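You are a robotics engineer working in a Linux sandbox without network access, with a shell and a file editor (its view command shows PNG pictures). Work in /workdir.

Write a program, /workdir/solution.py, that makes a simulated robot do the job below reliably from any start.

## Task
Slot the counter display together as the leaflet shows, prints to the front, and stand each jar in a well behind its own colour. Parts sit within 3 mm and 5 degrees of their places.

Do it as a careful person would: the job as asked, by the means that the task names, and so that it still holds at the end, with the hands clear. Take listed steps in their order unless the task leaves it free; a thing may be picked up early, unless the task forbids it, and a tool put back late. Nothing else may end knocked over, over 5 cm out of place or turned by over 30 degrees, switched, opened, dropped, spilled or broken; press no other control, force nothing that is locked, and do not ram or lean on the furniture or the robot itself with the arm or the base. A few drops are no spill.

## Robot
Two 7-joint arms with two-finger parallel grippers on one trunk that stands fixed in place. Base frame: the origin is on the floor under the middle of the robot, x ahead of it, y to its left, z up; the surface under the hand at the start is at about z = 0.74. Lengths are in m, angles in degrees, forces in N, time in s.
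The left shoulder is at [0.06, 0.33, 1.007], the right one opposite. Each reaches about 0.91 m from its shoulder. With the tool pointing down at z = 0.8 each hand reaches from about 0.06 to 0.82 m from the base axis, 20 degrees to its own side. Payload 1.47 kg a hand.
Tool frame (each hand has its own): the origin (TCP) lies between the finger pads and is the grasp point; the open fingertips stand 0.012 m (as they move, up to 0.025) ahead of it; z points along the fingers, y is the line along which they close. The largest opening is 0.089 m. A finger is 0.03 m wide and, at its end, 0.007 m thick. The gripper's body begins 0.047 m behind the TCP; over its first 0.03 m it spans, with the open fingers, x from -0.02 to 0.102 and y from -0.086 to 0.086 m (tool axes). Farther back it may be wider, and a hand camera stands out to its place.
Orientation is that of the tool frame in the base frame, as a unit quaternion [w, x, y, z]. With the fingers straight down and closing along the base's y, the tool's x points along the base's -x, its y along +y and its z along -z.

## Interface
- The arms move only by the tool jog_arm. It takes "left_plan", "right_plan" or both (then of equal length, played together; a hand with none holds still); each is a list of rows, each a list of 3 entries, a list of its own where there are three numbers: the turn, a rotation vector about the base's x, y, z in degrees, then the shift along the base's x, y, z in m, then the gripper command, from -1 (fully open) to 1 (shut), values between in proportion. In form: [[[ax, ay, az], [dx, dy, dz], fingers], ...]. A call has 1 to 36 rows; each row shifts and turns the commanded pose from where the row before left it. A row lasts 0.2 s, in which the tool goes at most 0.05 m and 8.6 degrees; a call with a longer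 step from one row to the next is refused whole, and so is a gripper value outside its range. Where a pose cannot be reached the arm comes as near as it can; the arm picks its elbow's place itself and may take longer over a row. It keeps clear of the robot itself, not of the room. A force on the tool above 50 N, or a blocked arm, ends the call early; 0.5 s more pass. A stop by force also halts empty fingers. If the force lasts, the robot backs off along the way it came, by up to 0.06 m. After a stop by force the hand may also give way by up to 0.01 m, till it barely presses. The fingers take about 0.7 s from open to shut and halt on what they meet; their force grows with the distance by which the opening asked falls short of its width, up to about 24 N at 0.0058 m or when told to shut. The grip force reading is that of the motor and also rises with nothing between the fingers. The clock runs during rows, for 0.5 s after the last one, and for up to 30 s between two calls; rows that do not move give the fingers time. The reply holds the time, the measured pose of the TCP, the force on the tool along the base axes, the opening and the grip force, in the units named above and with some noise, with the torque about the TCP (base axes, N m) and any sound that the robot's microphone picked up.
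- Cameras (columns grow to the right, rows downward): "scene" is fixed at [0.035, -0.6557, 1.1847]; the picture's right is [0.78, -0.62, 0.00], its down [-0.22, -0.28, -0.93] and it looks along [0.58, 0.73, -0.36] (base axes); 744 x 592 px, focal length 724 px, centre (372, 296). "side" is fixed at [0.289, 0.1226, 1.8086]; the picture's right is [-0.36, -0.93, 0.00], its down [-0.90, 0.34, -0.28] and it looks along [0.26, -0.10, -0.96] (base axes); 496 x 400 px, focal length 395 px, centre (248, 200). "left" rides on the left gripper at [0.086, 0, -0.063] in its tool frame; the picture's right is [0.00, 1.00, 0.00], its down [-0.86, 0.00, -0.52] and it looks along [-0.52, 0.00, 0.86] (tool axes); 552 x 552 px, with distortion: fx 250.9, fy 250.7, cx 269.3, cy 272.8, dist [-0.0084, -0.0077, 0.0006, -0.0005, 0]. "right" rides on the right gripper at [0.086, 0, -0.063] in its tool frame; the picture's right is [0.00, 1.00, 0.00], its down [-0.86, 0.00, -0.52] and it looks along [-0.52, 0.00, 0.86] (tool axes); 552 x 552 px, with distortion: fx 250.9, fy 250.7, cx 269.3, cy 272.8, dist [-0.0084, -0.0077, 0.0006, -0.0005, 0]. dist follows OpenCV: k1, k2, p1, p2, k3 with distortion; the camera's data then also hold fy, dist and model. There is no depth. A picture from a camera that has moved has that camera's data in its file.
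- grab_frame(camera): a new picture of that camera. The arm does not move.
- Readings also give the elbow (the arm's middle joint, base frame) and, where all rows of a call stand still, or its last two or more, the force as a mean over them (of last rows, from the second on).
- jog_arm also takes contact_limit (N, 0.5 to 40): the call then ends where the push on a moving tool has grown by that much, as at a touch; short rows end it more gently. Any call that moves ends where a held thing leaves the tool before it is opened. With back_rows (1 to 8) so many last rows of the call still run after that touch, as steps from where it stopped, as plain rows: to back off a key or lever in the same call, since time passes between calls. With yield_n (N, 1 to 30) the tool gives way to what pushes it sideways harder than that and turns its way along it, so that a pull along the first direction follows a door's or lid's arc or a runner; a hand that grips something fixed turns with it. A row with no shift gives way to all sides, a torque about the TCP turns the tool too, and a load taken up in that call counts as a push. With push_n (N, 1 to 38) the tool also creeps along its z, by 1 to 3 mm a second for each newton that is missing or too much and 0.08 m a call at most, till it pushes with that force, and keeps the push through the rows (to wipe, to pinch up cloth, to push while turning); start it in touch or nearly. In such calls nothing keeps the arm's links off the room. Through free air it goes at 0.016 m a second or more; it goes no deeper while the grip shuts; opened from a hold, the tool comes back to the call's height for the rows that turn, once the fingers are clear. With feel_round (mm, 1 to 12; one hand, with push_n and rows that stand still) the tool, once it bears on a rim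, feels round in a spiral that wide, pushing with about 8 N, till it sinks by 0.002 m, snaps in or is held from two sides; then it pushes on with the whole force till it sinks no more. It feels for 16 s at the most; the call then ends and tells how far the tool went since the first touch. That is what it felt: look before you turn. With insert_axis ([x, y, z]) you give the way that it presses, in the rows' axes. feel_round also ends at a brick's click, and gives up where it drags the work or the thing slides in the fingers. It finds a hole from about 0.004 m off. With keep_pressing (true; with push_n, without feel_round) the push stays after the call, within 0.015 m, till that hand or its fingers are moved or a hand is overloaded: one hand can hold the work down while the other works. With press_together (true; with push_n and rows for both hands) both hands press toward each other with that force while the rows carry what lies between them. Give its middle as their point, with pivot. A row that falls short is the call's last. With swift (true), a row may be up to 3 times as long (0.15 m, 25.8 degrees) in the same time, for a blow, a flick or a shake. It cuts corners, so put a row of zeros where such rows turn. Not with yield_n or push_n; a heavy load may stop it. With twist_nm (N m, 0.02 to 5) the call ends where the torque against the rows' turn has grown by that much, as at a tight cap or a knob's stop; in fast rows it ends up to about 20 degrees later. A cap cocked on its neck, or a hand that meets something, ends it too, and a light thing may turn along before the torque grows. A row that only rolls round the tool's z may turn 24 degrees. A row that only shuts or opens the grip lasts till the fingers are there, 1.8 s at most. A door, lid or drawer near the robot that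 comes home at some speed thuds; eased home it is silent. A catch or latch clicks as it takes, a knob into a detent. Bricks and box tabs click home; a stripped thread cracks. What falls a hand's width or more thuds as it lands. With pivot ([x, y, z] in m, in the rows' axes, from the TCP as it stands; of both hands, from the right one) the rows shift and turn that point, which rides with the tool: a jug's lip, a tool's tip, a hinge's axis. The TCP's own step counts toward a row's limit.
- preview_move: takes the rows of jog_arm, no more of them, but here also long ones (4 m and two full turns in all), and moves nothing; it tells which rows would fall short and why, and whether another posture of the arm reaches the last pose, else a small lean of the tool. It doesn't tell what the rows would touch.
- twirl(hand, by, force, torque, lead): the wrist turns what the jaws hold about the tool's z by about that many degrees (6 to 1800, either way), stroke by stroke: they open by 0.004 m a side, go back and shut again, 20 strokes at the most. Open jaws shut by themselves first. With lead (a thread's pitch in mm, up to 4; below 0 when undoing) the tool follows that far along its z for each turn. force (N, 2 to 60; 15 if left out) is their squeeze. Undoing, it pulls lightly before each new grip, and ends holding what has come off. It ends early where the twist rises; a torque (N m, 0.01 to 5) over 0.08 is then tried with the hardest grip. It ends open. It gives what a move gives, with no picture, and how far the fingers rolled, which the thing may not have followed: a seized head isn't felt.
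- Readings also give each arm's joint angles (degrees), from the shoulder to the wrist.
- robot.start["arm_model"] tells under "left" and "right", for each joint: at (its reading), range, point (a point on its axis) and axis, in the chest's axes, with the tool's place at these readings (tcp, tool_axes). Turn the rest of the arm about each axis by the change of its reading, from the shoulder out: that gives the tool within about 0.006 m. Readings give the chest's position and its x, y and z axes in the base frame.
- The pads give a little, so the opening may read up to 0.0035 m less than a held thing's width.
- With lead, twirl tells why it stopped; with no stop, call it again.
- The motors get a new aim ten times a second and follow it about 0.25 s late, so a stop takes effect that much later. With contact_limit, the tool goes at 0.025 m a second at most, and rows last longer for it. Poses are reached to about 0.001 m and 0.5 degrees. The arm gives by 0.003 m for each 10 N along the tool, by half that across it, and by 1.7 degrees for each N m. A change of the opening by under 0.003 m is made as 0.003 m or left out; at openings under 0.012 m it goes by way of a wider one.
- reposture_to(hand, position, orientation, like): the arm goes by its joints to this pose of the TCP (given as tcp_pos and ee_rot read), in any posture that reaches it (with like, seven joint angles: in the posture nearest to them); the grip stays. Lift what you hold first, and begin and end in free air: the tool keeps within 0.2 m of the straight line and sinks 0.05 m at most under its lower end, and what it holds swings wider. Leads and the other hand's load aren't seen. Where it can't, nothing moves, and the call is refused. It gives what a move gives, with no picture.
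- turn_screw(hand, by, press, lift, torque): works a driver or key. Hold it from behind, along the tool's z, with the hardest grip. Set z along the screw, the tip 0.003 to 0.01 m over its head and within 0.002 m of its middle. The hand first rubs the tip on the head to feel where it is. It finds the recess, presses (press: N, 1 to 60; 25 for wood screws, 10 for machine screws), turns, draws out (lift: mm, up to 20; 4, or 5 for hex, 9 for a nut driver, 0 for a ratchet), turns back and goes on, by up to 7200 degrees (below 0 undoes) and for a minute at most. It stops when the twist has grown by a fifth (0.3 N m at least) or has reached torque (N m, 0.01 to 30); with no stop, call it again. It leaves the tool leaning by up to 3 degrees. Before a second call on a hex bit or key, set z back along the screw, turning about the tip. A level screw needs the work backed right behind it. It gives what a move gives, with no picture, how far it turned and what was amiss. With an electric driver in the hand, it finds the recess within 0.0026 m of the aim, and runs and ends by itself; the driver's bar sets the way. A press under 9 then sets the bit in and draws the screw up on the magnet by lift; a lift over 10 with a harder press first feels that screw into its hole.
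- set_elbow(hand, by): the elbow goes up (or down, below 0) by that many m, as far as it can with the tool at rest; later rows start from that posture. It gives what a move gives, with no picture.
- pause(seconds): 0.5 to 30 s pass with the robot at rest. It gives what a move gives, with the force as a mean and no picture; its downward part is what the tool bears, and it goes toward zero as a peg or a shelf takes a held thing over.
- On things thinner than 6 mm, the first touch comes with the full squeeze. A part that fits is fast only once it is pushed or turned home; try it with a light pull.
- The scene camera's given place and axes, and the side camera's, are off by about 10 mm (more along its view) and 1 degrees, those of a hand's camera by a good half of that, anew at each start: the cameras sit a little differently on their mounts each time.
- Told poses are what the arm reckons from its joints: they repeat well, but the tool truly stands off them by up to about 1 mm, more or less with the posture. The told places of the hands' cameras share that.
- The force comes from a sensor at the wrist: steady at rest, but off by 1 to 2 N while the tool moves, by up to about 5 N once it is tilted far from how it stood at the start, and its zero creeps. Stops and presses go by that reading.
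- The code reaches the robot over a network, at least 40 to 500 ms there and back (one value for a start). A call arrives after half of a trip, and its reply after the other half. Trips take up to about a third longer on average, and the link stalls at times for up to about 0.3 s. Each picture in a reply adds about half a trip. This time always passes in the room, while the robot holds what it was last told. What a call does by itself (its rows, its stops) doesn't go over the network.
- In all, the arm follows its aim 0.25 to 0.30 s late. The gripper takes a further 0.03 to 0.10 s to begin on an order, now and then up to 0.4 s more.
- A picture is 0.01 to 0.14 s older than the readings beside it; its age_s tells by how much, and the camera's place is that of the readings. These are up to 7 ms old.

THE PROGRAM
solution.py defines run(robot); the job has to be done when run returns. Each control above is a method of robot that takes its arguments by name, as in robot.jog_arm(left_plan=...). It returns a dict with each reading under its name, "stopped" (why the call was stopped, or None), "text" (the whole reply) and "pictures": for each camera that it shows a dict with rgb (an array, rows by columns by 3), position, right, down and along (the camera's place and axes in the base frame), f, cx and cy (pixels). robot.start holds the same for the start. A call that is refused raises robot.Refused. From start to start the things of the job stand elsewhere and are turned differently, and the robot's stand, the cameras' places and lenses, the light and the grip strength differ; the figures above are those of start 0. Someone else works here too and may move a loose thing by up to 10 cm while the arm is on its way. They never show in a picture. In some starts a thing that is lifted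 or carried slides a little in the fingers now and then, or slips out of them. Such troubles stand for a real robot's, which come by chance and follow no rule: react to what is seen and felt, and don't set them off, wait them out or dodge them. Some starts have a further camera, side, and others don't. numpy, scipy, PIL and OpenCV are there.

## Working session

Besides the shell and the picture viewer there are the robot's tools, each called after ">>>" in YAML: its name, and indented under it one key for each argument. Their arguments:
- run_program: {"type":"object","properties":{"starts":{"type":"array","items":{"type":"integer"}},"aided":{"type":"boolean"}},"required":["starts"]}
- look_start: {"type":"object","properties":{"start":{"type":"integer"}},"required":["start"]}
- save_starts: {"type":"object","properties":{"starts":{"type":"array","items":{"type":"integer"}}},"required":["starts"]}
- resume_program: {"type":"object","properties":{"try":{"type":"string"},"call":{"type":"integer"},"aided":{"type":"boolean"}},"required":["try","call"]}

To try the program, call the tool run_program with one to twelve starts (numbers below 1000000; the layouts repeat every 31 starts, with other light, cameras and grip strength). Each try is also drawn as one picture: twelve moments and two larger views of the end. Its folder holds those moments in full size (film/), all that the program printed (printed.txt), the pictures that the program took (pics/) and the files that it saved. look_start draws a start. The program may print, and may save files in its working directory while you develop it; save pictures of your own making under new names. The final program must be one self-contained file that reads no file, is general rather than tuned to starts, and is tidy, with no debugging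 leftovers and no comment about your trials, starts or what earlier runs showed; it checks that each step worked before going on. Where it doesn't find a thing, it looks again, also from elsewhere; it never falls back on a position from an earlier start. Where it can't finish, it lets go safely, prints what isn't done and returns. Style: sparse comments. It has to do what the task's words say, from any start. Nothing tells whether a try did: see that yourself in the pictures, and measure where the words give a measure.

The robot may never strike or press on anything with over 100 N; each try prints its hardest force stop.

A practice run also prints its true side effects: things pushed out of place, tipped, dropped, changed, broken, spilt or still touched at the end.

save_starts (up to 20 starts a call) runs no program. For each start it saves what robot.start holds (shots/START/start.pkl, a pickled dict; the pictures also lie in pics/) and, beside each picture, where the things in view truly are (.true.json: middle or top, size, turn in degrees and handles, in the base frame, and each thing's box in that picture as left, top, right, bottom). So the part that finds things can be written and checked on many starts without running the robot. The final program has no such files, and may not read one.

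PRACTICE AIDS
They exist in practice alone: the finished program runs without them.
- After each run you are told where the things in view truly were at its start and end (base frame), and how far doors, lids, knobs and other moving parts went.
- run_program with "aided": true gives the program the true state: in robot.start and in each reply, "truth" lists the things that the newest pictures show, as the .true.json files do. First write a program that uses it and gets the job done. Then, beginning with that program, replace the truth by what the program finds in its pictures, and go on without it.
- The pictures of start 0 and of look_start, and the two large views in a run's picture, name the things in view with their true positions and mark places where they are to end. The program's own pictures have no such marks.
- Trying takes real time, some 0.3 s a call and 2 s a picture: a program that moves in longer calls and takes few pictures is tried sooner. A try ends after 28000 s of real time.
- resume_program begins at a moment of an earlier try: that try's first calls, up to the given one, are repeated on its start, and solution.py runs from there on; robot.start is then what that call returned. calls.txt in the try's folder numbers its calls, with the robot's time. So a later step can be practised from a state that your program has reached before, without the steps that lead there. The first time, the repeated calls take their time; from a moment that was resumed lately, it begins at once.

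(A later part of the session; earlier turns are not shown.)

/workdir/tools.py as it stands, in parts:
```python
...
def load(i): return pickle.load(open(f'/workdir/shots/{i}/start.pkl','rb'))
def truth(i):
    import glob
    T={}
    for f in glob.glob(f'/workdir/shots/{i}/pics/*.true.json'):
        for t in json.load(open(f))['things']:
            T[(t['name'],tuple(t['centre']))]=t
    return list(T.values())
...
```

```bash
cd /workdir; cat src/a_shapes.py
```

```text
"""Slots the counter display together and stocks it. Lengths are in mm, angles in degrees."""
import functools
import itertools

import cv2
import numpy as np
from scipy.spatial.transform import Rotation

X, Y, Z = np.eye(3)
DARK, PRINT, WHITE, TOP = range(4)
HUES = {"pine": 138, "lemon": 50, "rose": 330, "lake": 222}
BASE_THICK, GROOVE_DEPTH, SPAN = 20.0, 14.0, 110.0
DECK_THICK, WELL_DEPTH, WELLS = 15.0, 11.0, (78.0, 26.0, -26.0, -78.0)
JAR_RADIUS, JAR_HEIGHT, CAP_HEIGHT = 18.0, 57.0, 13.0


class Trouble(Exception):
    """A step did not work out."""


def pose(p=(0, 0, 0), turn=(0, 0, 0)):
    T = np.eye(4)
    T[:3, :3] = cv2.Rodrigues(np.radians(np.array(turn, float)))[0]
    T[:3, 3] = p
    return T


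def inv(T):
    return np.linalg.inv(T)


def apply(T, points):
    return np.asarray(points, float) @ T[:3, :3].T + T[:3, 3]


def shifted(T, d):
    return pose(d) @ T


def turn_of(R):
    return Rotation.from_matrix(R[:3, :3]).as_rotvec(degrees=True)


def offset(A, B):
    """Shift and turn, in A's axes, that lead from A to B."""
    D = inv(A) @ B
    return np.r_[D[:3, 3], turn_of(D)]


def unit(v):
    return v / np.maximum(np.linalg.norm(v, axis=-1, keepdims=True), 1e-9)


def box(x, y, z, frame=np.eye(4)):
    lo, hi = np.sort([x, y, z], axis=1).T
    return frame @ pose((lo + hi) / 2), (hi - lo) / 2


def mirrored(half):
    return half + [(-u, v) for u, v in half[::-1]]


def rectangle(u, v, du, dv):
    return [(u - du, v - dv), (u + du, v - dv), (u + du, v + dv), (u - du, v + dv)]


def circle(u, v, r, n=28):
    return [(u + r * np.cos(a), v + r * np.sin(a)) for a in np.arange(n) * 2 * np.pi / n]


def skin(boxes, step):
    """Points on the surfaces of boxes."""
    points = []
    for T, half in boxes:
        axes = [np.linspace(-h, h, int(np.ceil(2 * h / step)) + 1) for h in half]
        grid = np.stack(np.meshgrid(*axes), -1).reshape(-1, 3)
        points.append(apply(T, grid[(np.abs(grid) >= half - 1e-6).any(1)]))
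    return np.vstack(points)


class Shape:
    """Edges to look for, each between two faces, and boxes that fill the solid."""

    def __init__(self, boxes):
        self.boxes = boxes
        self.points = skin(boxes, 9)
        self.rows = np.zeros((0, 22))

    def edge(self, a, b, face_a, face_b):
        """A face is (normal, direction into it, tone, width)."""
        length = np.linalg.norm(b - a)
        n = max(2, int(length / 4))
        faces = np.hstack([*face_a, *face_b])
        rows = [np.r_[a + (b - a) * (k + 0.7) / (n + 0.4), (b - a) / length, faces] for k in range(n)]
        self.rows = np.vstack([self.rows, rows])

    def prism(self, outline, u, v, depth, tones, wall=WHITE, flat=False):
        """The outline runs anticlockwise round the solid in (u, v) and is drawn out along u x v."""
        w = np.cross(u, v)
        corners = [a * u + b * v for a, b in outline]
        thick = depth[1] - depth[0]
        sides = []
        for a, b in zip(corners, corners[1:] + corners[:1]):
            along, length = unit(b - a), np.linalg.norm(b - a)
            normal = np.cross(along, w)
            tone = TOP if wall == WHITE and normal[2] > 0.5 else wall
            sides.append((a, along, normal, tone, length))
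            for d, sign, cap in zip(depth, (-1, 1), tones):
                if cap is None or length < 4.5 and len(corners) < 28:
                    continue
                other = (sign * w, normal, wall, 10) if flat else (normal, -sign * w, tone, thick)
                self.edge(a + d * w, b + d * w, (sign * w, -normal, cap, 10), other)
        for (_, t0, n0, tone0, l0), (a, t1, n1, tone1, l1) in zip(sides[-1:] + sides, sides):
            if not flat and None not in tones and t0 @ t1 < 0.9:
                self.edge(a + depth[0] * w, a + depth[1] * w, (n0, -t0, tone0, l0), (n1, t1, tone1, l1))
        return self


def base_shape():
    shape = Shape([box((-93.3, 96.7), (-130, 130), (-BASE_THICK, 0))])
    shape.prism(rectangle(1.7, 0, 95, 130), X, Y, (-BASE_THICK, 0), (None, PRINT), DARK)
    for y in (SPAN, -SPAN):
        shape.prism(rectangle(0, y, 86.1, 4)[::-1], X, Y, (-GROOVE_DEPTH, 0), (None, PRINT), DARK)
    shape.prism([(-47.1, -11), (-47.1, 11), (-61.8, 0)], X, Y, (0, 0), (None, TOP), PRINT, flat=True)
    return shape


def side_shape():
    outline = [(-84, 0), (84, 0), (84, 134), (73.5, 134), (71, 131.5), (71, 54), (65, 54), (65, 86.5),
               (62.5, 89), (47, 89), (47, 99), (44, 102), (26, 102), (23, 99), (23, 89), (7.5, 89),
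               (5, 86.5), (5, 54), (-1, 54), (-1, 86.5), (-3.5, 89), (-11, 89), (-11, 44), (-26.5, 44),
               (-26.5, 54), (-29.5, 57), (-47.5, 57), (-50.5, 54), (-50.5, 44), (-65, 44), (-67.5, 41.5),
               (-67.5, 28.5), (-73.5, 28.5), (-73.5, 41.5), (-76, 44), (-84, 44)]
    columns = [(-84, 84, 28.5), (-84, -73.5, 44), (-67.5, 84, 44), (-50.5, -26.5, 57), (-11, 84, 54),
               (-11, -1, 89), (5, 65, 89), (23, 47, 102), (71, 84, 134)]
    shape = Shape([box((a, b), (-2.5, 2.5), (0, top)) for a, b, top in columns])
    return shape.prism(outline, X, Z, (-2.5, 2.5), (PRINT, PRINT))


def cross_shape(height, slot, face=PRINT, ear=0):
    half = [(104.5, 0), (107, 2.5), (107, slot), (113, slot), (113, 2.5), (115.5, 0), (125, 0), (125, height + ear)]
    spans = [(-107, 107, 0, height), (-125, 125, slot, height), (113, 125, 0, height), (-125, -113, 0, height)]
    if ear:
        half += [(105, height + ear), (101, height + ear - 4), (101, height)]
        spans += [(101, 125, height, height + ear), (-125, -101, height, height + ear)]
    shape = Shape([box((-2.5, 2.5), (a, b), (lo, hi)) for a, b, lo, hi in spans])
    shape.prism(mirrored(half), Y, Z, (-2.5, 2.5), (face, WHITE))
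    if face == WHITE:
        for y in WELLS:
            shape.prism(rectangle(y, 21.5, 23, 13.5)[::-1], Y, Z, (-2.5, -2.5), (WHITE, None), PRINT, flat=True)
    return shape


def arch(y):
    return 91 - 20 * (y / 100) ** 2


def header_shape():
    boxes = [box((-2.5, 2.5), (y - 10, y + 10), (16, arch(abs(y) + 2) - 0.5)) for y in range(-90, 91, 20)]
    boxes += [box((x, 2 * x), (y - 9, y + 9), (0, 26)) for x in (-3, 3) for y in (-61, 61)]
    outline = [(-100, 16), (100, 16)] + [(y, arch(y)) for y in range(100, -101, -20)]
    shape = Shape(boxes).prism(outline, Y, Z, (-2.5, 2.5), (PRINT, WHITE))
    for y in (-61, 61):
        shape.prism(rectangle(y, 13, 9, 13), Y, Z, (-6, -6), (WHITE, None), PRINT, flat=True)
    return shape


def deck_shape():
    shape = Shape([box((-27, 27), (-125, 125), (0, DECK_THICK))])
    shape.prism(rectangle(0, 0, 27, 125), X, Y, (0, DECK_THICK), (WHITE, TOP))
    for hole in [rectangle(0, y, 12.5, 3) for y in (SPAN, -SPAN)] + [circle(0, y, 19.7, 14) for y in WELLS]:
        shape.prism(hole[::-1], X, Y, (DECK_THICK, DECK_THICK), (None, TOP), DARK, flat=True)
    return shape


def jar_shape():
    c, s = JAR_RADIUS * np.cos(np.pi / 8), JAR_RADIUS * np.sin(np.pi / 8)
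    return Shape([box((-c, c), (-s, s), (0, JAR_HEIGHT), pose(turn=(0, 0, a))) for a in (0, 45, 90, 135)])


def finger_reach(opening):
    """How far the fingertips stand ahead of the TCP."""
    return 24.7 - 13 * (max(0.0, opening - 30) / 59) ** 2


def gripper_boxes(opening):
    """The hand in its tool frame; the camera comes last."""
    tip, gap = finger_reach(opening), opening / 2
    knuckle = np.array([np.interp(opening, (0, 44, 89), v) for v in ((54, 73, 87), (-36, -47, -66))])
    boxes = [box((-23, 23), (-55, 55), (-43, -70)), box((-32, 32), (-54, 54), (-70, -110)),
             box((-38, 38), (-50, 50), (-110, -175)), box((-42, 42), (-42, 42), (-175, -280)),
             box((-61, -32), (-22, 22), (-80, -118))]
    for s in (1, -1):
        boxes += [box((-16, 16), (s * gap, s * (gap + 7)), (tip, tip - 12)),
                  box((-16, 16), (s * gap, s * (gap + 14)), (tip - 12, tip - 40)),
                  box((-15, 15), (s * (gap + 1), s * (gap + 18)), (tip - 40, -45))]
        joint = np.array([gap + 17, tip - 38])
        d = knuckle - joint
        frame = pose((0, s * joint[0], joint[1]), (np.degrees(np.arctan2(d[1], s * d[0])), 0, 0))
        boxes += [box((-8, 8), (0, np.linalg.norm(d)), (0, -12 * s), frame),
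                  box((-8, 8), (s * 40, s * knuckle[0]), (knuckle[1], knuckle[1] - 10))]
    return boxes + [box((-14, 14), (-14, 14), (2, -26), pose((86, 0, -63), (0, -31, 0)))]


SHAPES = {"base": base_shape(), "side": side_shape(), "deck": deck_shape(), "header": header_shape(),
          "back": cross_shape(153.5, 40, ear=11.5), "riser": cross_shape(89, 40),
          "front": cross_shape(44, 14.5, WHITE), "jar": jar_shape()}


class Thing:
    def __init__(self, kind, T, colour=None):
        self.kind, self.T, self.colour = kind, T, colour
        self.shape = SHAPES[kind]
        self.placed = False

    def boxes(self):
        return [(self.T @ T, half) for T, half in self.shape.boxes]
```

```bash
cd /workdir; cat src/b_vision.py
```

```text
NOMINAL_MOUNT = pose((86, 0, -63), (0, -31.1, 0)) @ pose(turn=(0, 0, 90))


def hidden(points, eye, boxes):
    """Whether a box stands between each point and the eye."""
    out = np.zeros(len(points), bool)
    for T, half in boxes:
        o = (eye - T[:3, 3]) @ T[:3, :3]
        d = (points - eye) @ T[:3, :3] + 1e-9
        a, b = (-half - o) / d, (half - o) / d
        enter, leave = np.minimum(a, b).max(1), np.maximum(a, b).min(1)
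        out |= (enter < leave) & (enter < 1) & (leave > 0)
    return out


def sample(image, px):
    m = px.reshape(-1, 2).astype(np.float32)
    n = len(m)
    m = np.vstack([m, np.zeros((-n % 512 or 512, 2), np.float32)]).reshape(-1, 512, 2)
    values = cv2.remap(image, m[..., 0], m[..., 1], cv2.INTER_LINEAR, borderMode=cv2.BORDER_REPLICATE)
    return values.reshape(-1, *image.shape[2:])[:n].reshape(px.shape[:-1] + image.shape[2:])


def hue_match(rgb, colour):
    """Chroma where the hue is that of the colour, else zero."""
    hsv = cv2.cvtColor(rgb.astype(np.float32), cv2.COLOR_RGB2HSV)
    away = np.abs((hsv[..., 0] - HUES[colour] + 180) % 360 - 180)
    return np.clip((34 - away) / 16, 0, 1) * hsv[..., 1] * hsv[..., 2]


class View:
    """A hand camera's picture. `hands` are boxes of the grippers that may stand in it."""

    def __init__(self, picture, tool, mount, hands):
        self.tool, self.mount, self.hands = tool, mount, hands
        self.error = np.eye(4)
        self.f = np.array([picture["f"], picture.get("fy", picture["f"])])
        self.centre = np.array([picture["cx"], picture["cy"]]) - 0.5
        self.dist = picture.get("dist", np.zeros(5))
        rgb = cv2.GaussianBlur(picture["rgb"].astype(np.float32), (0, 0), 0.6)
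        self.rgb = rgb * (220 / max(60.0, np.percentile(rgb.mean(2), 99)))
        self.size = np.array(rgb.shape[1::-1])
        self.layers = {}

    @property
    def camera(self):
        return self.tool @ self.error @ self.mount.T

    def layer(self, name):
        if name not in self.layers:
            r, g, b = cv2.split(self.rgb)
            if name == "white":
                self.layers[name] = self.rgb.min(2)
            elif name == "teal":
                self.layers[name] = 0.7 * g + 0.3 * b - r
            elif name == "bright":
                self.layers[name] = g
            else:
                self.layers[name] = hue_match(self.rgb, name)
        return self.layers[name]

    def project(self, points):
        P = apply(inv(self.camera), points)
        x, y = np.moveaxis(np.clip(P[..., :2] / np.maximum(P[..., 2:], 1), -2, 2), -1, 0)
        k1, k2, p1, p2, k3 = self.dist
        r = x * x + y * y
        s = 1 + r * (k1 + r * (k2 + r * k3))
        bent = np.stack([x * s + 2 * p1 * x * y + p2 * (r + 2 * x * x),
                         y * s + 2 * p2 * x * y + p1 * (r + 2 * y * y)], -1)
        return np.where(P[..., 2:] > 10, bent * self.f + self.centre, -1e3)

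    def inside(self, px, margin=4):
        return ((px > margin) & (px < self.size - 1 - margin)).all(-1)

    def on_plane(self, px, z):
        K = np.array([[self.f[0], 0, self.centre[0]], [0, self.f[1], self.centre[1]], [0, 0, 1]])
        n = cv2.undistortPoints(np.array(px, float).reshape(-1, 1, 2), K, np.array(self.dist))[:, 0]
        rays = np.c_[n, np.ones(len(n))] @ self.camera[:3, :3].T
        eye = self.camera[:3, 3]
        return eye + rays * (z - eye[2]) / rays[:, 2:]


def solid_edges(thing, eye, focal):
    """Edge points that face the eye: place, tangent, the side on which a layer is higher, that layer, a lift."""
    rows = thing.shape.rows
    P, sight = rows[:, :3], eye - rows[:, :3]
    reach = np.linalg.norm(sight, axis=1)
    across = unit(np.cross(rows[:, 3:6], sight))
    faces = []
    for f in (rows[:, 6:14], rows[:, 14:22]):
        width = np.abs((f[:, 3:6] * across).sum(1)) * f[:, 7] * focal / reach
        faces.append(((f[:, :3] * sight).sum(1) > 0, width > 1.8, f[:, 6]))
    (seen_a, wide_a, tone_a), (seen_b, wide_b, tone_b) = faces
    both = seen_a & seen_b
    use_a = np.where(both, tone_a > tone_b, seen_a)
    face = np.where(use_a[:, None], rows[:, 6:14], rows[:, 14:22])
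    keep = np.where(both, wide_a & wide_b & (tone_a != tone_b), seen_a & wide_a | seen_b & wide_b)
    keep &= (face[:, 6] > DARK) & (face[:, 2] > -0.5)
    layer = np.where(face[:, 6] >= WHITE, "white", np.where(both, "bright", "teal"))
    return P[keep], rows[keep, 3:6], face[keep, 3:6], layer[keep], (face[:, 3:6] * 0.6 + face[:, :3] * 0.3)[keep]


def jar_edges(thing, eye):
    bearing, reach = np.arctan2(eye[1], eye[0]), max(np.hypot(*eye[:2]), JAR_RADIUS + 0.01)
    limb = np.arccos(JAR_RADIUS / reach)
    rows = []
    for a in np.linspace(-np.pi, np.pi, 48, endpoint=False):
        out = np.array([np.cos(bearing + a), np.sin(bearing + a), 0])
        near, above = abs(a) < limb, eye[2] > JAR_HEIGHT
        if near != above:
            rows.append((JAR_RADIUS * out + JAR_HEIGHT * Z, np.cross(Z, out), -out if above else -Z, thing.colour, out))
        if abs(a) < limb - 0.3:
            rows.append((JAR_RADIUS * out + (JAR_HEIGHT - CAP_HEIGHT) * Z, np.cross(Z, out), Z, thing.colour, out))
    for a in (limb, -limb) if limb > 0.6 else ():
        out = np.array([np.cos(bearing + a), np.sin(bearing + a), 0])
        for z in np.arange(6, JAR_HEIGHT - 1, 2.0):
            if z > JAR_HEIGHT - CAP_HEIGHT + 1 or z < 12:
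                rows.append((JAR_RADIUS * out + z * Z, Z, -out, thing.colour, out))
            elif 15 < z < 38:
                rows.append((JAR_RADIUS * out + z * Z, Z, -out, "white", out))
    if not rows:
        return np.zeros((0, 3)), np.zeros((0, 3)), np.zeros((0, 3)), np.array([], str), np.zeros((0, 3))
    return tuple(np.array(column) for column in zip(*rows))


class Edges:
    """The edge points of a thing that a view should show."""

    def __init__(self, view, thing, things):
        self.view, self.thing = view, thing
        eye = view.camera[:3, 3]
        local = apply(inv(thing.T), eye)
        P, along, high, layer, lift = (jar_edges(thing, local) if thing.kind == "jar"
                                       else solid_edges(thing, local, view.f[0]))
        px = view.project(apply(thing.T, P))
        keep = view.inside(px)
        blockers = view.hands + [b for t in {thing, *things} for b in t.boxes()]
        keep[keep] = ~hidden(apply(thing.T, (P + lift)[keep]), eye, blockers)
        px = px[keep]
        self.P, self.layer = P[keep], layer[keep]
        tangent = unit(view.project(apply(thing.T, self.P + 0.1 * along[keep])) - px)
        normal = tangent[:, ::-1] * (1, -1)
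        side = view.project(apply(thing.T, self.P + 0.1 * high[keep])) - px
        self.normal = normal * np.sign((normal * side).sum(1))[:, None]

    def read(self, px):
        """The layers at pixels px[..., point, 2]."""
        values = np.zeros(px.shape[:-1], np.float32)
        for name in set(self.layer):
            values[..., self.layer == name] = sample(self.view.layer(name), px[..., self.layer == name, :])
        return values

    def scores(self, poses, width, count=150):
        """How well the edges show for each pose, from -0.5 to 1."""
        pick = np.unique(np.linspace(0, len(self.P) - 1, count).astype(int))
        px = self.view.project(np.einsum("kij,nj->kni", poses[:, :3, :3], self.P[pick]) + poses[:, None, :3, 3])
        rise = np.zeros(px.shape[:-1], np.float32)
        for name in set(self.layer[pick]):
            these = self.layer[pick] == name
            image = cv2.GaussianBlur(self.view.layer(name), (0, 0), 0.5 * width)
            step = width * self.normal[pick][these]
            rise[:, these] = sample(image, px[:, these] + step) - sample(image, px[:, these] - step)
        return (np.clip(rise / 25, -0.5, 1) * self.view.inside(px)).mean(1)

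    def find(self, span):
        """Looks across each edge for the step in its layer."""
        px = self.view.project(apply(self.thing.T, self.P))
        steps = np.arange(-span - 1.5, span + 1.6, 0.5)
        line = px + steps[:, None, None] * self.normal
        beside = self.normal[:, ::-1] * (0.8, -0.8)
        profile = (self.read(line - beside) + self.read(line) + self.read(line + beside)) / 3
        slope, at = profile[4:] - profile[:-4], steps[2:-2]
        left, mid, right = slope[:-2], slope[1:-1], slope[2:]
        merit = np.where((mid >= left) & (mid > right), np.minimum(mid, 60), 0)
        k = (merit * np.exp(-0.7 * (at[1:-1, None] / span) ** 2)).argmax(0)
        n = np.arange(len(px))
        left, mid, right = left[k, n], mid[k, n], right[k, n]
        shift = at[1:-1][k] + 0.25 * (right - left) / np.maximum(2 * mid - left - right, 1e-3)
        self.weight = np.clip((merit[k, n] - 5) / 12, 0, 1)
        self.found = px + np.where(self.weight > 0, shift, 0)[:, None] * self.normal

    def misses(self):
        return ((self.view.project(apply(self.thing.T, self.P)) - self.found) * self.normal).sum(1)

    def slopes(self, frame):
        """Change of the misses as the points shift and turn with a frame."""
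        world = apply(self.thing.T, self.P)
        camera = self.view.camera
        P = apply(inv(camera), world)
        n = self.normal * self.view.f / P[:, 2:]
        pull = np.c_[n, -(n * P[:, :2]).sum(1) / P[:, 2]] @ camera[:3, :3].T @ frame[:3, :3]
        return np.c_[pull, np.radians(np.cross(apply(inv(frame), world), pull))]


class Mount:
    def __init__(self):
        self.T = NOMINAL_MOUNT.copy()


def fit(views, targets, things, spans=(4, 2.5, 1.5), arm_error=None, mounts=(), priors=None):
    """Moves things, and cameras if asked, till the edges match.

    targets maps each thing to how far it may be off in its own axes (None: it stays).
    Returns for each the share of its edge points that were found, and their number.
    """
    free = [(t, "T", np.array(s, float)) for t, s in targets.items() if s is not None]
    free += [(m, "T", np.array([7, 7, 7, 0.7, 0.7, 0.7])) for m in mounts]
    free += [(v, "error", np.array(arm_error, float)) for v in views if arm_error is not None]
    start = [np.eye(4) if key == "error" else (priors or {}).get(item, item.T) for item, key, _ in free]
    column = {item: slice(6 * i, 6 * i + 6) for i, (item, _, _) in enumerate(free)}
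    stiffness = np.hstack([np.maximum(s, 1e-3) ** -2.0 for _, _, s in free] or [[]])
    for span in spans:
        sets = [e for e in (Edges(v, t, things) for v in views for t in targets) if len(e.P)]
        for e in sets:
            e.find(span)
        for _ in range(4 if free else 0):
            H = np.diag(stiffness)
            g = stiffness * np.hstack([offset(T, getattr(item, key)) for T, (item, key, _) in zip(start, free)])
            for e in sets:
                J = np.zeros((len(e.P), len(g)))
                for item, frame, sign in ((e.thing, e.thing.T, 1), (e.view.mount, e.view.camera, -1),
                                          (e.view, e.view.tool @ e.view.error, -1)):
                    if item in column:
                        J[:, column[item]] = sign * e.slopes(frame)
                r = e.misses()
                w = e.weight / (1 + (r / (0.3 * span)) ** 2) / (0.5 + 0.2 * span) ** 2
                H += J.T @ (J * w[:, None])
                g += J.T @ (w * r)
            step = -np.linalg.solve(H, g)
            for item, key, _ in free:
                d = step[column[item]]
                setattr(item, key, getattr(item, key) @ pose(d[:3], d[3:]))
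    result = {}
    for thing in targets:
        hits = np.hstack([(e.weight > 0.2) & (np.abs(e.misses()) < 1) for e in sets if e.thing is thing] or [[]])
        result[thing] = (hits.mean() if len(hits) else 0.0, len(hits))
    return result


def nearby(T, ranges, about=(0, 0, 0)):
    """Poses round T. ranges maps an axis (0-2 shift, 3-5 turn) to (extent, step)."""
    axes = [np.arange(-ranges[i][0], ranges[i][0] + 1e-6, ranges[i][1]) if i in ranges else [0.0] for i in range(6)]
    d = np.stack(np.meshgrid(*axes), -1).reshape(-1, 6)
    D = np.tile(np.eye(4), (len(d), 1, 1))
    D[:, :3, :3] = Rotation.from_rotvec(d[:, 3:], degrees=True).as_matrix()
    D[:, :3, 3] = d[:, :3]
    return T @ pose(about) @ D @ inv(pose(about))


def search(views, thing, things, poses, width, count=150):
    """Moves the thing to the pose at which its edges show best."""
    sets = [e for e in (Edges(v, thing, things) for v in views) if len(e.P) > 8]
    if not sets:
        return 0.0
    chunks = np.array_split(poses, 1 + len(poses) // 3000)
    total = np.average([np.hstack([e.scores(c, width, count) for c in chunks]) for e in sets], 0,
                       [np.sqrt(len(e.P)) for e in sets])
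    thing.T = poses[total.argmax()]
    return total.max()


def sweep(views, thing, rests, centre, extent, count=6, cell=2.0):
    """Likely poses of a thing round a centre, from its outline seen from above. rests are ways it may stand."""
    pad = 70
    nx, ny = (int(e / cell) for e in extent)
    grid = np.stack(np.meshgrid(centre[0] + cell * np.arange(-nx - pad, nx + pad + 1),
                                centre[1] + cell * np.arange(-ny - pad, ny + pad + 1), indexing="ij"), -1)
    maps = {}

    def layer_at(name, z):
        if (name, z) not in maps:
            points = np.dstack([grid, np.full(grid.shape[:2], z)])[::2, ::2]
            stack = []
            for view in views:
                px = cv2.resize(view.project(points).astype(np.float32), None, fx=2, fy=2)
                px = (px[:-1, :-1] + px[1:, 1:]) / 2
                values = cv2.remap(view.layer(name), px[..., 0], px[..., 1], cv2.INTER_LINEAR)
                stack.append(np.where(view.inside(px), values, np.nan))
            maps[name, z] = np.array(stack, np.float32)
        return maps[name, z]

    def window(stack, p):
        i, j = np.round(p[:2] / cell).astype(int) + pad
        return stack[:, i:i + 2 * nx + 1, j:j + 2 * ny + 1]

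    scores = []
    for rest in rests:
        eye = apply(inv(rest), (0, 0, 1e4))
        P, _, high, layer, _ = jar_edges(thing, eye) if thing.kind == "jar" else solid_edges(thing, eye, 1e4)
        P, high = apply(rest, P), unit(high @ rest[:3, :3].T * (1, 1, 0))
        total, seen = 0, 0
        picks = np.unique(np.linspace(0, len(P) - 1, 64).astype(int))
        for i in picks:
            stack = layer_at(layer[i], 4 * round(P[i, 2] / 4))
            rise = window(stack, P[i] + 2.4 * high[i]) - window(stack, P[i] - 3 * high[i])
            valid = np.isfinite(rise)
            total = total + np.where(valid, np.clip(rise / 40, -0.5, 1), 0).sum(0)
            seen = seen + valid.sum(0)
        scores.append(total / (seen + 0.7 * len(picks)))
    best, which = np.max(scores, 0), np.argmax(scores, 0)
    found = []
    for _ in range(count):
        i, j = np.unravel_index(best.argmax(), best.shape)
        if best[i, j] < 0.1:
            break
        found.append(shifted(rests[which[i, j]], (*grid[i + pad, j + pad], 0)))
        along = 25 if thing.kind not in ("jar", "side") else 7
        across = 25 if thing.kind == "side" else 7
        best[max(0, i - across):i + across + 1, max(0, j - along):j + along + 1] = -1
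    return found
```

```bash
cd /workdir; cat src/c_motion.py; cat dev.py tools.py t4.py t1.py
```

```text
class Arm:
    """Joint model of one arm, in radians."""

    def __init__(self, model, chest):
        self.at, self.limits = np.radians(model["at"]), np.radians(model["range"])
        self.points = np.array(model["point"]) * 1e3 + chest
        self.axes = unit(np.array(model["axis"]))
        self.tool = pose(np.array(model["tcp"]) * 1e3 + chest, turn_of(np.array(model["tool_axes"]).T))
        self.shoulder, elbow, wrist = self.points[[1, 3, 5]]
        self.length = np.linalg.norm(elbow - self.shoulder) + np.linalg.norm(wrist - elbow)
        local = apply(inv(self.tool), wrist)
        self.back, self.aside = -local[2], np.hypot(*local[:2])

    def spare(self, T):
        """How much further the wrist could stretch."""
        s = (self.shoulder - T[:3, 3]) @ T[:3, :3]
        return self.length - np.hypot(s[2] + self.back, np.hypot(*s[:2]) - self.aside)

    def frames(self, q):
        F, points, axes = np.eye(4), [], []
        for point, axis, angle in zip(self.points, self.axes, q - self.at):
            points.append(apply(F, point))
            axes.append(F[:3, :3] @ axis)
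            step = pose(turn=np.degrees(angle) * axis)
            step[:3, 3] = point - step[:3, :3] @ point
            F = F @ step
        return F @ self.tool, np.array(points), np.array(axes)

    def solve(self, T, seed=None):
        """Joint angles with the elbow up, or None. The last joint may lie past its range."""
        q = seed
        if seed is None:
            d = T[:3, 3] - self.back * T[:3, 2] - self.shoulder
            q = np.array([np.arctan2(d[1], d[0]) * self.axes[0, 2], 0.3, 0, 1.6, 0, 1.2, 0])
            F, _, axes = self.frames(q)
            q[6] = np.arctan2(np.cross(F[:3, 1], T[:3, 1]) @ axes[6], F[:3, 1] @ T[:3, 1])
        for i in range(50):
            F, points, axes = self.frames(q)
            miss = np.r_[T[:3, 3] - F[:3, 3], 250 * cv2.Rodrigues(T[:3, :3] @ F[:3, :3].T)[0].ravel()]
            if i > 5 and np.linalg.norm(miss) < 0.5:
                if seed is None:
                    q[6] = (q[6] + np.pi) % (2 * np.pi) - np.pi
                return q
            J = np.vstack([np.cross(axes, F[:3, 3] - points).T, 250 * axes.T])
            inverse = J.T @ np.linalg.inv(J @ J.T + 30 * np.eye(6))
            pull = -q * (0, 0, 0.5, 0, 0.05, 0, 0) * (i < 12)
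            step = inverse @ miss + pull - inverse @ (J @ pull)
            q = q + step / max(1, np.abs(step).max() / 0.4)
        return None

    def follow(self, poses, seed=None):
        """Joint angles along poses, or None where they come near a limit."""
        postures = []
        for T in poses:
            seed = self.solve(T, seed)
            if seed is None or np.min([seed - self.limits[:, 0], self.limits[:, 1] - seed]) < np.radians(7):
                return None
            postures.append(seed)
        return postures

    def link_boxes(self, q):
        points = self.frames(q)[1]
        return [rod(points[a], points[b], r) for a, b, r in ((1, 3, 65), (3, 5, 58), (5, 6, 48))]


def rod(a, b, radius):
    return box((-radius, radius), (-radius, radius), (-radius, np.linalg.norm(b - a) + radius), facing(a, b - a, Y + 0.1))


def facing(p, z, y):
    """The frame at p with this z, and its y as near to the given one as can be."""
    T = pose(p)
    T[:3, 2] = unit(np.array(z, float))
    T[:3, 0] = unit(np.cross(y, T[:3, 2]))
    T[:3, 1] = np.cross(T[:3, 2], T[:3, 0])
    return T


def between(A, B, share):
    T = pose(turn=share * turn_of(B @ inv(A))) @ A
    T[:3, 3] = A[:3, 3] + share * (B[:3, 3] - A[:3, 3])
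    return T


def gap(A, B):
    """Distance and angle between two poses."""
    d = offset(A, B)
    return np.linalg.norm(d[:3]), np.linalg.norm(d[3:])


def trace(poses, step=15, turn=6):
    out = [poses[0]]
    for A, B in zip(poses, poses[1:]):
        n = max(1, int(np.ceil(np.max(np.divide(gap(A, B), (step, turn))))))
        out += [between(A, B, k / n) for k in range(1, n + 1)]
    return out


@functools.lru_cache(None)
def gripper_points(opening):
    boxes = gripper_boxes(opening)
    return np.vstack([skin(boxes[:5], 11), skin(boxes[5:], 6)])


class Room:
    """Obstacles, for measuring clearances."""

    FAR = 40.0

    def __init__(self, things=(), boxes=(), floor=-np.inf):
        self.floor = floor
        self.groups = []
        for thing in things:
            self.add(thing.boxes(), thing.T if thing.kind == "jar" else None)
        for b in boxes:
            self.add([b])

    def add(self, boxes, jar=None):
        spread = [(T[:3, 3], np.abs(T[:3, :3]) @ half + self.FAR) for T, half in boxes]
        lo, hi = np.min([c - s for c, s in spread], 0), np.max([c + s for c, s in spread], 0)
        self.groups.append((lo, hi, boxes, jar))

    def clearance(self, points):
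        least = min(self.FAR, points[:, 2].min() - self.floor)
        low, high = points.min(0), points.max(0)
        for lo, hi, boxes, jar in self.groups:
            if (low > hi).any() or (high < lo).any():
                continue
            near = points[((points > lo) & (points < hi)).all(1)]
            if not len(near):
                continue
            if jar is None:
                beyond = [np.abs((near - T[:3, 3]) @ T[:3, :3]) - half for T, half in boxes]
            else:
                P = apply(inv(jar), near)
                beyond = [np.c_[np.hypot(P[:, 0], P[:, 1]) - JAR_RADIUS, np.abs(P[:, 2] - JAR_HEIGHT / 2) - JAR_HEIGHT / 2]]
            for d in beyond:
                least = min(least, (np.linalg.norm(np.maximum(d, 0), axis=1) + np.minimum(d.max(1), 0)).min())
        return least


def route(arm, room, points, start, goal, need=14.0, spare=3.0):
    """The shortest clear way up, across and down for the points that ride with the tool, or None."""
    ends = [(T, min(need, room.clearance(apply(T, points)) - 1)) for T in (start, goal)]
    spare = min(spare, arm.spare(start) - 0.1, arm.spare(goal) - 0.1)

    def clear(T):
        limit = min(c + 0.3 * max(0, np.linalg.norm((T - E)[:2, 3]) - 10) for E, c in ends)
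        return arm.spare(T) >= spare and room.clearance(apply(T, points)) >= min(need, limit)

    def over(T, z, back):
        return shifted(T, (-back, 0, max(0, z - T[2, 3])))

    low = min(start[2, 3], goal[2, 3])
    ways = [[start, goal]]
    for rise, back in itertools.product((0, 15, 30, 50, 75, 100, 130, 170, 220, 280), (0, 20, 60, 140)):
        a, b = over(start, low + rise, back), over(goal, low + rise, back)
        ways.append([start, a, b, goal])
        if back:
            ways += [[start, over(start, low + rise, 0), b, goal], [start, a, over(goal, low + rise, 0), goal],
                     [start, over(start, low + rise, 0), a, b, over(goal, low + rise, 0), goal]]
    ways.sort(key=lambda way: sum(np.linalg.norm((A - B)[:3, 3]) for A, B in zip(way, way[1:])) + len(way))
    known = {}

    def leg_clear(A, B):
        key = A.tobytes(), B.tobytes()
        if key not in known:
            steps = trace([A, B])
            known[key] = all(clear(steps[k]) for k in np.argsort(np.arange(len(steps)) % 4, kind="stable"))
        return known[key]

    for way in ways:
        if all(arm.spare(T) >= spare for T in way) and all(leg_clear(A, B) for A, B in zip(way, way[1:])):
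            return [B for A, B in zip(way, way[1:]) if max(gap(A, B)) > 0.01]
    return None


class Hand:
    def __init__(self, robot, name, readings):
        self.robot, self.name, self.readings = robot, name, readings
        self.side = 1 if name == "left" else -1
        self.arm = Arm(robot.start["arm_model"][name], np.array(robot.start["chest position"]) * 1e3)
        self.mount = Mount()
        self.aim, self.grip = self.T, -1.0
        self.held, self.grasp = None, None

    def read(self, what):
        return np.array(self.readings[f"{self.name}_{what}"], float)

    @property
    def T(self):
        w, x, y, z = self.read("ee_rot")
        return pose(self.read("tcp_pos") * 1e3, Rotation.from_quat([x, y, z, w]).as_rotvec(degrees=True))

    @property
    def opening(self):
        return float(self.read("opening")) * 1e3

    @property
    def joints(self):
        return np.radians(self.read("joint angles"))

    def boxes(self):
        T = self.T
        return [(T @ B, half) for B, half in gripper_boxes(self.opening)]

    def points(self):
        points = gripper_points(round(self.opening))
        return np.vstack([points, apply(self.grasp, self.held.shape.points)]) if self.held else points

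    def take(self, reply):
        self.readings.update({k: v for k, v in reply.items() if k.startswith(("left_", "right_"))})
        if self.held:
            self.held.T = self.T @ self.grasp
        return reply["stopped"]

    def rows(self, poses):
        return [[turn_of(B @ inv(A)).tolist(), ((B - A)[:3, 3] / 1e3).tolist(), self.grip]
                for A, B in zip(poses, poses[1:])]

    def can(self, way):
        rows = self.rows(trace([self.aim, *way], 400, 60))
        return "fall short" not in self.robot.preview_move(**{self.name + "_plan": rows})["text"]

    def move(self, way, step=30, touch=None):
        """Goes through poses at step mm a row. Returns whether it got there without a stop."""
        poses = [self.aim]
        for T in way:
            poses += trace([poses[-1], T], step, min(7.5, step))[1:] + [T]
        poses.pop()
        options = {"contact_limit": touch} if touch else {}
        for k in range(0, len(poses) - 1, 36):
            part = poses[k:k + 37]
            stopped = self.take(self.robot.jog_arm(**{self.name + "_plan": self.rows(part)}, **options))
            distance, angle = gap(self.T, part[-1])
            if stopped or distance > 4 or angle > 2:
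                self.aim = self.T
                return False
            self.aim = part[-1]
        return True

    def open(self, width):
        self.grip = float(np.clip(1 - 2 * width / 88.8, -1, 1))
        if width:
            self.held = None
        self.take(self.robot.jog_arm(**{self.name + "_plan": self.rows([self.aim] * 3)}))

    def reposture(self, T, q):
        x, y, z, w = Rotation.from_matrix(T[:3, :3]).as_quat()
        try:
            stopped = self.take(self.robot.reposture_to(hand=self.name, position=(T[:3, 3] / 1e3).tolist(),
                                                        orientation=[w, x, y, z], like=np.degrees(q).tolist()))
        except self.robot.Refused:
            return False
        self.aim = self.T if stopped or gap(self.T, T)[0] > 2 else T
        return not stopped

    def look(self, other):
        picture = self.robot.grab_frame(camera=self.name)["pictures"][self.name]
        axes = np.array([picture["right"], picture["down"], picture["along"]]).T
        tool = pose(self.T[:3, 3], turn_of(axes @ NOMINAL_MOUNT[:3, :3].T))
        blockers = self.boxes()[:-1] + other.boxes() + other.arm.link_boxes(other.joints)[1:]
        return View(picture, tool, self.mount, blockers)
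import sys,glob,pickle
sys.path.insert(0,'/workdir')
from tools import *
exec(''.join(open(f).read() for f in sorted(glob.glob('/workdir/src/[a-e]_*.py'))))
def qpose(p,q):
    T=np.eye(4); T[:3,:3]=Rotation.from_quat([*q[1:],q[0]]).as_matrix(); T[:3,3]=np.array(p)*1e3; return T
def campose(c):
    T=np.eye(4); T[:3,:3]=Rotation.from_matrix(np.array([c['right'],c['down'],c['along']]).T).as_matrix(); T[:3,3]=np.array(c['position'])*1e3; return T
def oldview(f,mounts,k=1):
    r=pickle.load(open(f,'rb')); h=list(r['pictures'])[0]; s=r['state']; c=r['pictures'][h]
    tool=campose(c)@inv(NOMINAL_MOUNT); tool[:3,3]+=k*(np.array(s[h+'_tcp_pos'])*1e3-tool[:3,3])
    o='left' if h=='right' else 'right'; To=qpose(s[o+'_tcp_pos'],s[o+'_ee_rot'])
    hb=[(tool@T,a) for T,a in gripper_boxes(s[h+'_opening']*1e3)[:-1]]+[(To@T,a) for T,a in gripper_boxes(s[o+'_opening']*1e3)]
    v=View(c,tool,mounts[h],hb); v.name=f.split('/')[-1][:-4]; v.h=h; return v
def draw(v,targets,things,s=2,crop=None,flip=True):
    im=cv2.resize(np.clip(v.rgb,0,255).astype(np.uint8),None,fx=s,fy=s,interpolation=cv2.INTER_CUBIC)
    for t in targets:
        e=Edges(v,t,things)
        if not len(e.P): continue
        e.find(1.5); ok=(e.weight>.2)&(abs(e.misses())<1)
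        for p,o in zip(v.project(apply(t.T,e.P)),ok):
            cv2.circle(im,tuple(int(x) for x in ((p+.5)*s-.5)*16),16,(0,255,0) if o else (255,0,0),-1,shift=4)
    if flip: im=im[::-1,::-1]
    if crop: im=im[crop[1]*s:crop[3]*s,crop[0]*s:crop[2]*s]
    return np.ascontiguousarray(im)
np.set_printoptions(precision=2,suppress=True,linewidth=170)
def ortho(v,T,a,b,ra,rb,s=8,gain=1,step=5):
    u=np.arange(ra[0],ra[1],1/s); w=np.arange(rb[1],rb[0],-1/s)
    P=apply(T,u[None,:,None]*np.array(a)+w[:,None,None]*np.array(b))
    m=v.project(P).astype(np.float32); im=np.clip(cv2.remap(v.rgb,m[...,0],m[...,1],cv2.INTER_CUBIC)*gain,0,255).astype(np.uint8)
    for t in range(int(np.ceil(ra[0]/step))*step,int(ra[1]),step):
        x=int((t-ra[0])*s); cv2.line(im,(x,0),(x,12),(255,0,0),1); cv2.putText(im,str(t),(x-10,22),0,.33,(255,255,0)) if t%(2*step)==0 else 0
    for t in range(int(np.ceil(rb[0]/step))*step,int(rb[1]),step):
        y=int((rb[1]-t)*s); cv2.line(im,(0,y),(im.shape[1],y),(255,0,0),1); cv2.putText(im,str(t),(0,y-2),0,.33,(255,255,0))
    return im
import pickle, json, numpy as np, cv2
def load(i): return pickle.load(open(f'/workdir/shots/{i}/start.pkl','rb'))
def truth(i):
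    import glob
    T={}
    for f in glob.glob(f'/workdir/shots/{i}/pics/*.true.json'):
        for t in json.load(open(f))['things']:
            T[(t['name'],tuple(t['centre']))]=t
    return list(T.values())
def save(n,im): cv2.imwrite(f'/workdir/v/{n}.png',np.ascontiguousarray(im[...,::-1]) if im.ndim==3 else im)
def grid(ims,c):
    h=max(i.shape[0] for i in ims); w=max(i.shape[1] for i in ims)
    r=(len(ims)+c-1)//c
    G=np.zeros((r*h,c*w,3),np.uint8)
    for k,i in enumerate(ims):
        if i.ndim==2: i=np.dstack([i]*3)
        G[k//c*h:k//c*h+i.shape[0],k%c*w:k%c*w+i.shape[1]]=i
    return G
from t1 import *
import time
M=mounts0(); th=scene0()
V={v.name:v for v in [oldview(f,M) for f in sorted(glob.glob('runs/004_start0/[rl][0-9][0-9].pkl'))]}
vs=[V[n] for n in ('r00','r03','r13','r09','l00','l02','l14','l05')]
for kind,col,yaws in (('base',None,range(-12,13,3)),('side',None,range(-6,7,2)),('deck',None,range(-24,25,3)),('front',None,range(-6,7,2)),('riser',None,range(-6,7,2)),('back',None,range(-6,7,2)),('header',None,range(-6,7,2)),('jar','pine',[0]),('jar','lake',[0]),('jar','lemon',[0]),('jar','rose',[0])):
    t=time.time(); T=Thing(kind,np.eye(4),col)
    r=sweep(vs,T,[pose((0,0,769 if kind=='base' else 749),(0,0,a)) for a in yaws],(600,50),(220,480),4)
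    print(kind,col,'%.1fs'%(time.time()-t),[tuple(int(x) for x in (*p[:2,3],turn_of(p)[2])) for p in r])
st=load(0); A=Arm(st['arm_model']['right'],np.array(st['chest position'])*1e3)
t=time.time()
for v in V.values():
    if v.h=='right':
        q=A.solve(v.tool); print(v.name,'%.0f'%A.spare(v.tool),None if q is None else np.degrees(q).round(),end='; ')
print(time.time()-t)
from dev import *
import time
def scene0():
    return [Thing('base',pose((620,65,769))),Thing('side',pose((623,-107,749))),Thing('side',pose((623,-155,749))),Thing('deck',pose((467,65,749))),Thing('deck',pose((467,350,749))),
     Thing('front',pose((535,350,749))),Thing('header',pose((590,350,749))),Thing('riser',pose((646,350,749))),Thing('back',pose((702,350,749)))]+[Thing('jar',pose((x,y,749)),c) for x,y,c in [(690,-229,'pine'),(540,-300,'lemon'),(470,-140,'rose'),(680,-300,'lake'),(554,-235,'pine'),(610,-300,'lemon'),(610,-220,'rose'),(470,-260,'lake')]]
def mounts0():
    M={'left':Mount(),'right':Mount()}
    M['right'].T=M['right'].T@pose([-1.24,-7.79,-9.84],[-0.02,0.28,-0.31]); M['left'].T=M['left'].T@pose([0.84,-3.15,6.36],[-0.12,0.5,0.2]); return M
if __name__=='__main__':
  for h,k in (('r',0),('r',1),('l',0),('l',1)):
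    M=mounts0(); th=scene0(); T0=[t.T.copy() for t in th]; m=M['right' if h=='r' else 'left']
    V=[oldview(f,M,k) for f in sorted(glob.glob(f'runs/004_start0/{h}[0-9][0-9].pkl'))]
    t=time.time(); r=fit(V,{t:[3,3,3,1,1,1] for t in th[:9]},th,(4,3,2,1.5),[1,1,1,.2,.2,.2],[m])
    E=np.array([np.r_[(v.tool@v.error-v.tool)[:3,3],v.tool[:3,:3]@turn_of(v.error)] for v in V])
    print(h,k,'%.1fs'%(time.time()-t),'mount',offset(NOMINAL_MOUNT,m.T),'view err std',E.std(0))
    if k:
        for t,T in zip(th[:9],T0): print('  ',t.kind,offset(T,t.T),'%.2f %d'%r[t])
        if h=='r': a=draw(V[3],th,th)
        else: save('a',np.hstack([a,draw(V[7],th,th)]))
```

```bash
cd /workdir; sed -i 's/    pad = 70/    pad = 86/' src/b_vision.py; python3 t4.py; python3 - <<'E'
from tools import *
for t in truth(0): print(t)
st=load(0); print(st.keys()); print(st['arm_model']['right'])
E
```

```text
base None 1.8s [(620, 66, 0), (620, 124, 0), (620, -2, 0), (532, 66, 0)]
side None 2.8s [(622, -154, 0), (622, -106, 0), (568, -152, 0), (568, -108, 0)]
deck None 2.7s [(466, 66, 0), (466, 350, 0), (468, 118, 0), (466, 14, 0)]
front None 1.1s [(536, 348, 0), (588, 362, 0), (532, 296, 0), (536, 400, 0)]
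riser None 1.5s [(644, 336, 0), (588, 358, 0), (644, 388, 0), (588, 306, 0)]
back None 1.4s [(700, 352, 0), (700, 408, -2), (698, 300, 0), (492, 258, 0)]
header None 1.2s [(588, 350, 0), (646, 322, 0), (646, 384, 0), (590, 298, 0)]
jar pine 0.2s [(554, -232, 0), (686, -226, 0), (558, -216, 0), (702, -220, 0)]
jar lake 0.2s [(678, -296, 0), (472, -256, 0), (480, -240, 0), (678, -280, 0)]
jar lemon 0.2s [(540, -298, 0), (610, -296, 0), (610, -280, 0), (544, -282, 0)]
jar rose 0.2s [(608, -218, 0), (470, -140, 0), (480, -124, 0), (610, -202, 0)]
r00 83 [  13.   19.    0.   82.    2.   89. -167.]; r01 0 [  24.   53.    1.   27.    4.  109. -154.]; r02 0 [  24.   53.    1.   27.    4.  109. -154.]; r03 9 [  33.   59.    1.   42.    5.   88. -147.]; r04 106 [  40.   30.   -0.   90.   -3.   57. -138.]; r05 136 [ 33.  12.  -0.  99.  -0.  69. 168.]; r06 88 [ 33.  23.  -0.  84.  -3.  76. 149.]; r07 2 [  34.   55.    1.   31.    5.   98. -143.]; r08 23 [  41.   42.   -0.   53.   -0.   84. -108.]; r09 26 [ 33.  44.  -1.  55.  -8.  86. -57.]; r10 51 [ 33.  44.  -2.  68. -16.  79. -54.]; r11 108 [ 36.  34.  -3.  89. -25.  65. -64.]; r12 74 [  26.   29.   -0.   78.   -0.   73. -109.]; r13 36 [  18.   40.    0.   61.    4.   93. -162.]; r14 172 [ 10.   8.   0. 109.   0.  63. 145.]; r15 171 [  9.   9.   0. 108.   2.  62. 136.]; r16 299 [  15.   -1.   -0.  138.   -8.   28. -159.]; r17 95 [  39.   38.    1.   86.   12.   73. -145.]; r18 104 [  28.   39.    1.   89.   12.   74. -156.]; 0.026340723037719727
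{'name': 'stepped side board', 'centre': [0.623, -0.107, 0.816], 'size': [0.005, 0.168, 0.134], 'yaw': -90.0, 'tilt': 0, 'foot_top_z': [0.749, 0.883], 'box': [122, 282, 156, 351]}
{'name': 'stepped side board', 'centre': [0.623, -0.155, 0.816], 'size': [0.005, 0.168, 0.134], 'yaw': -90.0, 'tilt': 0, 'foot_top_z': [0.749, 0.883], 'box': [95, 282, 130, 370]}
{'name': 'jar deck', 'centre': [0.467, 0.35, 0.756], 'size': [0.25, 0.054, 0.015], 'yaw': -90.0, 'tilt': 0, 'foot_top_z': [0.749, 0.764], 'box': [311, 231, 463, 264]}
{'name': 'jar deck', 'centre': [0.467, 0.065, 0.756], 'size': [0.25, 0.054, 0.015], 'yaw': -90.0, 'tilt': 0, 'foot_top_z': [0.749, 0.764], 'box': [143, 231, 294, 264]}
{'name': 'low front board', 'centre': [0.535, 0.35, 0.771], 'size': [0.25, 0.005, 0.044], 'yaw': -90.0, 'tilt': 0, 'foot_top_z': [0.749, 0.793], 'box': [309, 277, 453, 293]}
{'name': 'riser board', 'centre': [0.646, 0.35, 0.793], 'size': [0.25, 0.005, 0.089], 'yaw': -90.0, 'tilt': 0, 'foot_top_z': [0.749, 0.838], 'box': [304, 321, 446, 357]}
{'name': 'tall back board', 'centre': [0.702, 0.35, 0.831], 'size': [0.25, 0.005, 0.165], 'yaw': -90.0, 'tilt': 0, 'foot_top_z': [0.749, 0.914], 'box': [302, 340, 461, 415]}
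{'name': 'header sign', 'centre': [0.59, 0.35, 0.794], 'size': [0.2, 0.012, 0.091], 'yaw': -90.0, 'tilt': 0, 'foot_top_z': [0.749, 0.84], 'box': [321, 299, 437, 336]}
{'name': 'pine bath salts jar', 'centre': [0.69, -0.229, 0.777], 'size': [0.036, 0.036, 0.057], 'yaw': -142.0, 'tilt': 0, 'foot_top_z': [0.749, 0.806], 'box': [73, 332, 102, 365]}
{'name': 'lemon bath salts jar', 'centre': [0.54, -0.3, 0.777], 'size': [0.036, 0.036, 0.057], 'yaw': -77.0, 'tilt': 0, 'foot_top_z': [0.749, 0.806], 'box': [-1, 275, 44, 308]}
{'name': 'rose bath salts jar', 'centre': [0.47, -0.14, 0.777], 'size': [0.036, 0.036, 0.057], 'yaw': -100.0, 'tilt': 0, 'foot_top_z': [0.749, 0.806], 'box': [74, 239, 115, 273]}
{'name': 'lake bath salts jar', 'centre': [0.68, -0.3, 0.777], 'size': [0.036, 0.036, 0.057], 'yaw': -73.0, 'tilt': 0, 'foot_top_z': [0.749, 0.806], 'box': [37, 329, 73, 362]}
{'name': 'pine bath salts jar', 'centre': [0.554, -0.235, 0.777], 'size': [0.036, 0.036, 0.057], 'yaw': -119.0, 'tilt': 0, 'foot_top_z': [0.749, 0.806], 'box': [39, 280, 80, 314]}
{'name': 'lemon bath salts jar', 'centre': [0.61, -0.3, 0.777], 'size': [0.036, 0.036, 0.057], 'yaw': -69.0, 'tilt': 0, 'foot_top_z': [0.749, 0.806], 'box': [19, 307, 60, 337]}
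{'name': 'rose bath salts jar', 'centre': [0.61, -0.22, 0.777], 'size': [0.036, 0.036, 0.057], 'yaw': -92.0, 'tilt': 0, 'foot_top_z': [0.749, 0.806], 'box': [61, 304, 97, 336]}
{'name': 'lake bath salts jar', 'centre': [0.47, -0.26, 0.777], 'size': [0.036, 0.036, 0.057], 'yaw': -115.0, 'tilt': 0, 'foot_top_z': [0.749, 0.806], 'box': [-1, 240, 48, 274]}
dict_keys(['stopped', 'text', 'time_s', 'left_tcp_pos', 'left_ee_rot', 'left_wrist_force', 'left_torque', 'left_opening', 'left_grasp_force', 'left_joint angles', 'left_elbow', 'right_tcp_pos', 'right_ee_rot', 'right_wrist_force', 'right_torque', 'right_opening', 'right_grasp_force', 'right_joint angles', 'right_elbow', 'chest position', 'chest axes', 'pictures', 'arm_model'])
{'at': [65.01, -28.14, -38.49, 128.29, -17.7, 75.1, -145.37], 'range': [[-175.0, 175.0], [-116.0, 118.0], [-175.0, 175.0], [-3.0, 181.0], [-175.0, 175.0], [-95.0, 178.0], [-175.0, 175.0]], 'point': [[0.06, -0.33, 0.0], [0.06, -0.33, 0.0], [0.0016, -0.4553, 0.2584], [0.0465, -0.4362, 0.2777], [0.3478, -0.2566, 0.2612], [0.3478, -0.2566, 0.2612], [0.4104, -0.2134, 0.1643]], 'axis': [[0.0, 0.0, 1.0], [-0.9064, 0.4224, 0.0], [-0.1992, -0.4275, 0.8818], [-0.4776, 0.8281, 0.2936], [0.7951, 0.5496, -0.2566], [-0.5687, 0.8226, -0.0002], [0.0006, 0.0001, -1.0]], 'slides': [False, False, False, False, False, False, False], 'tcp': [0.4105, -0.2133, 0.0145], 'tool_axes': [[-1.0, -0.0005, -0.0006], [-0.0005, 1.0, 0.0001], [0.0006, 0.0001, -1.0]]}
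```

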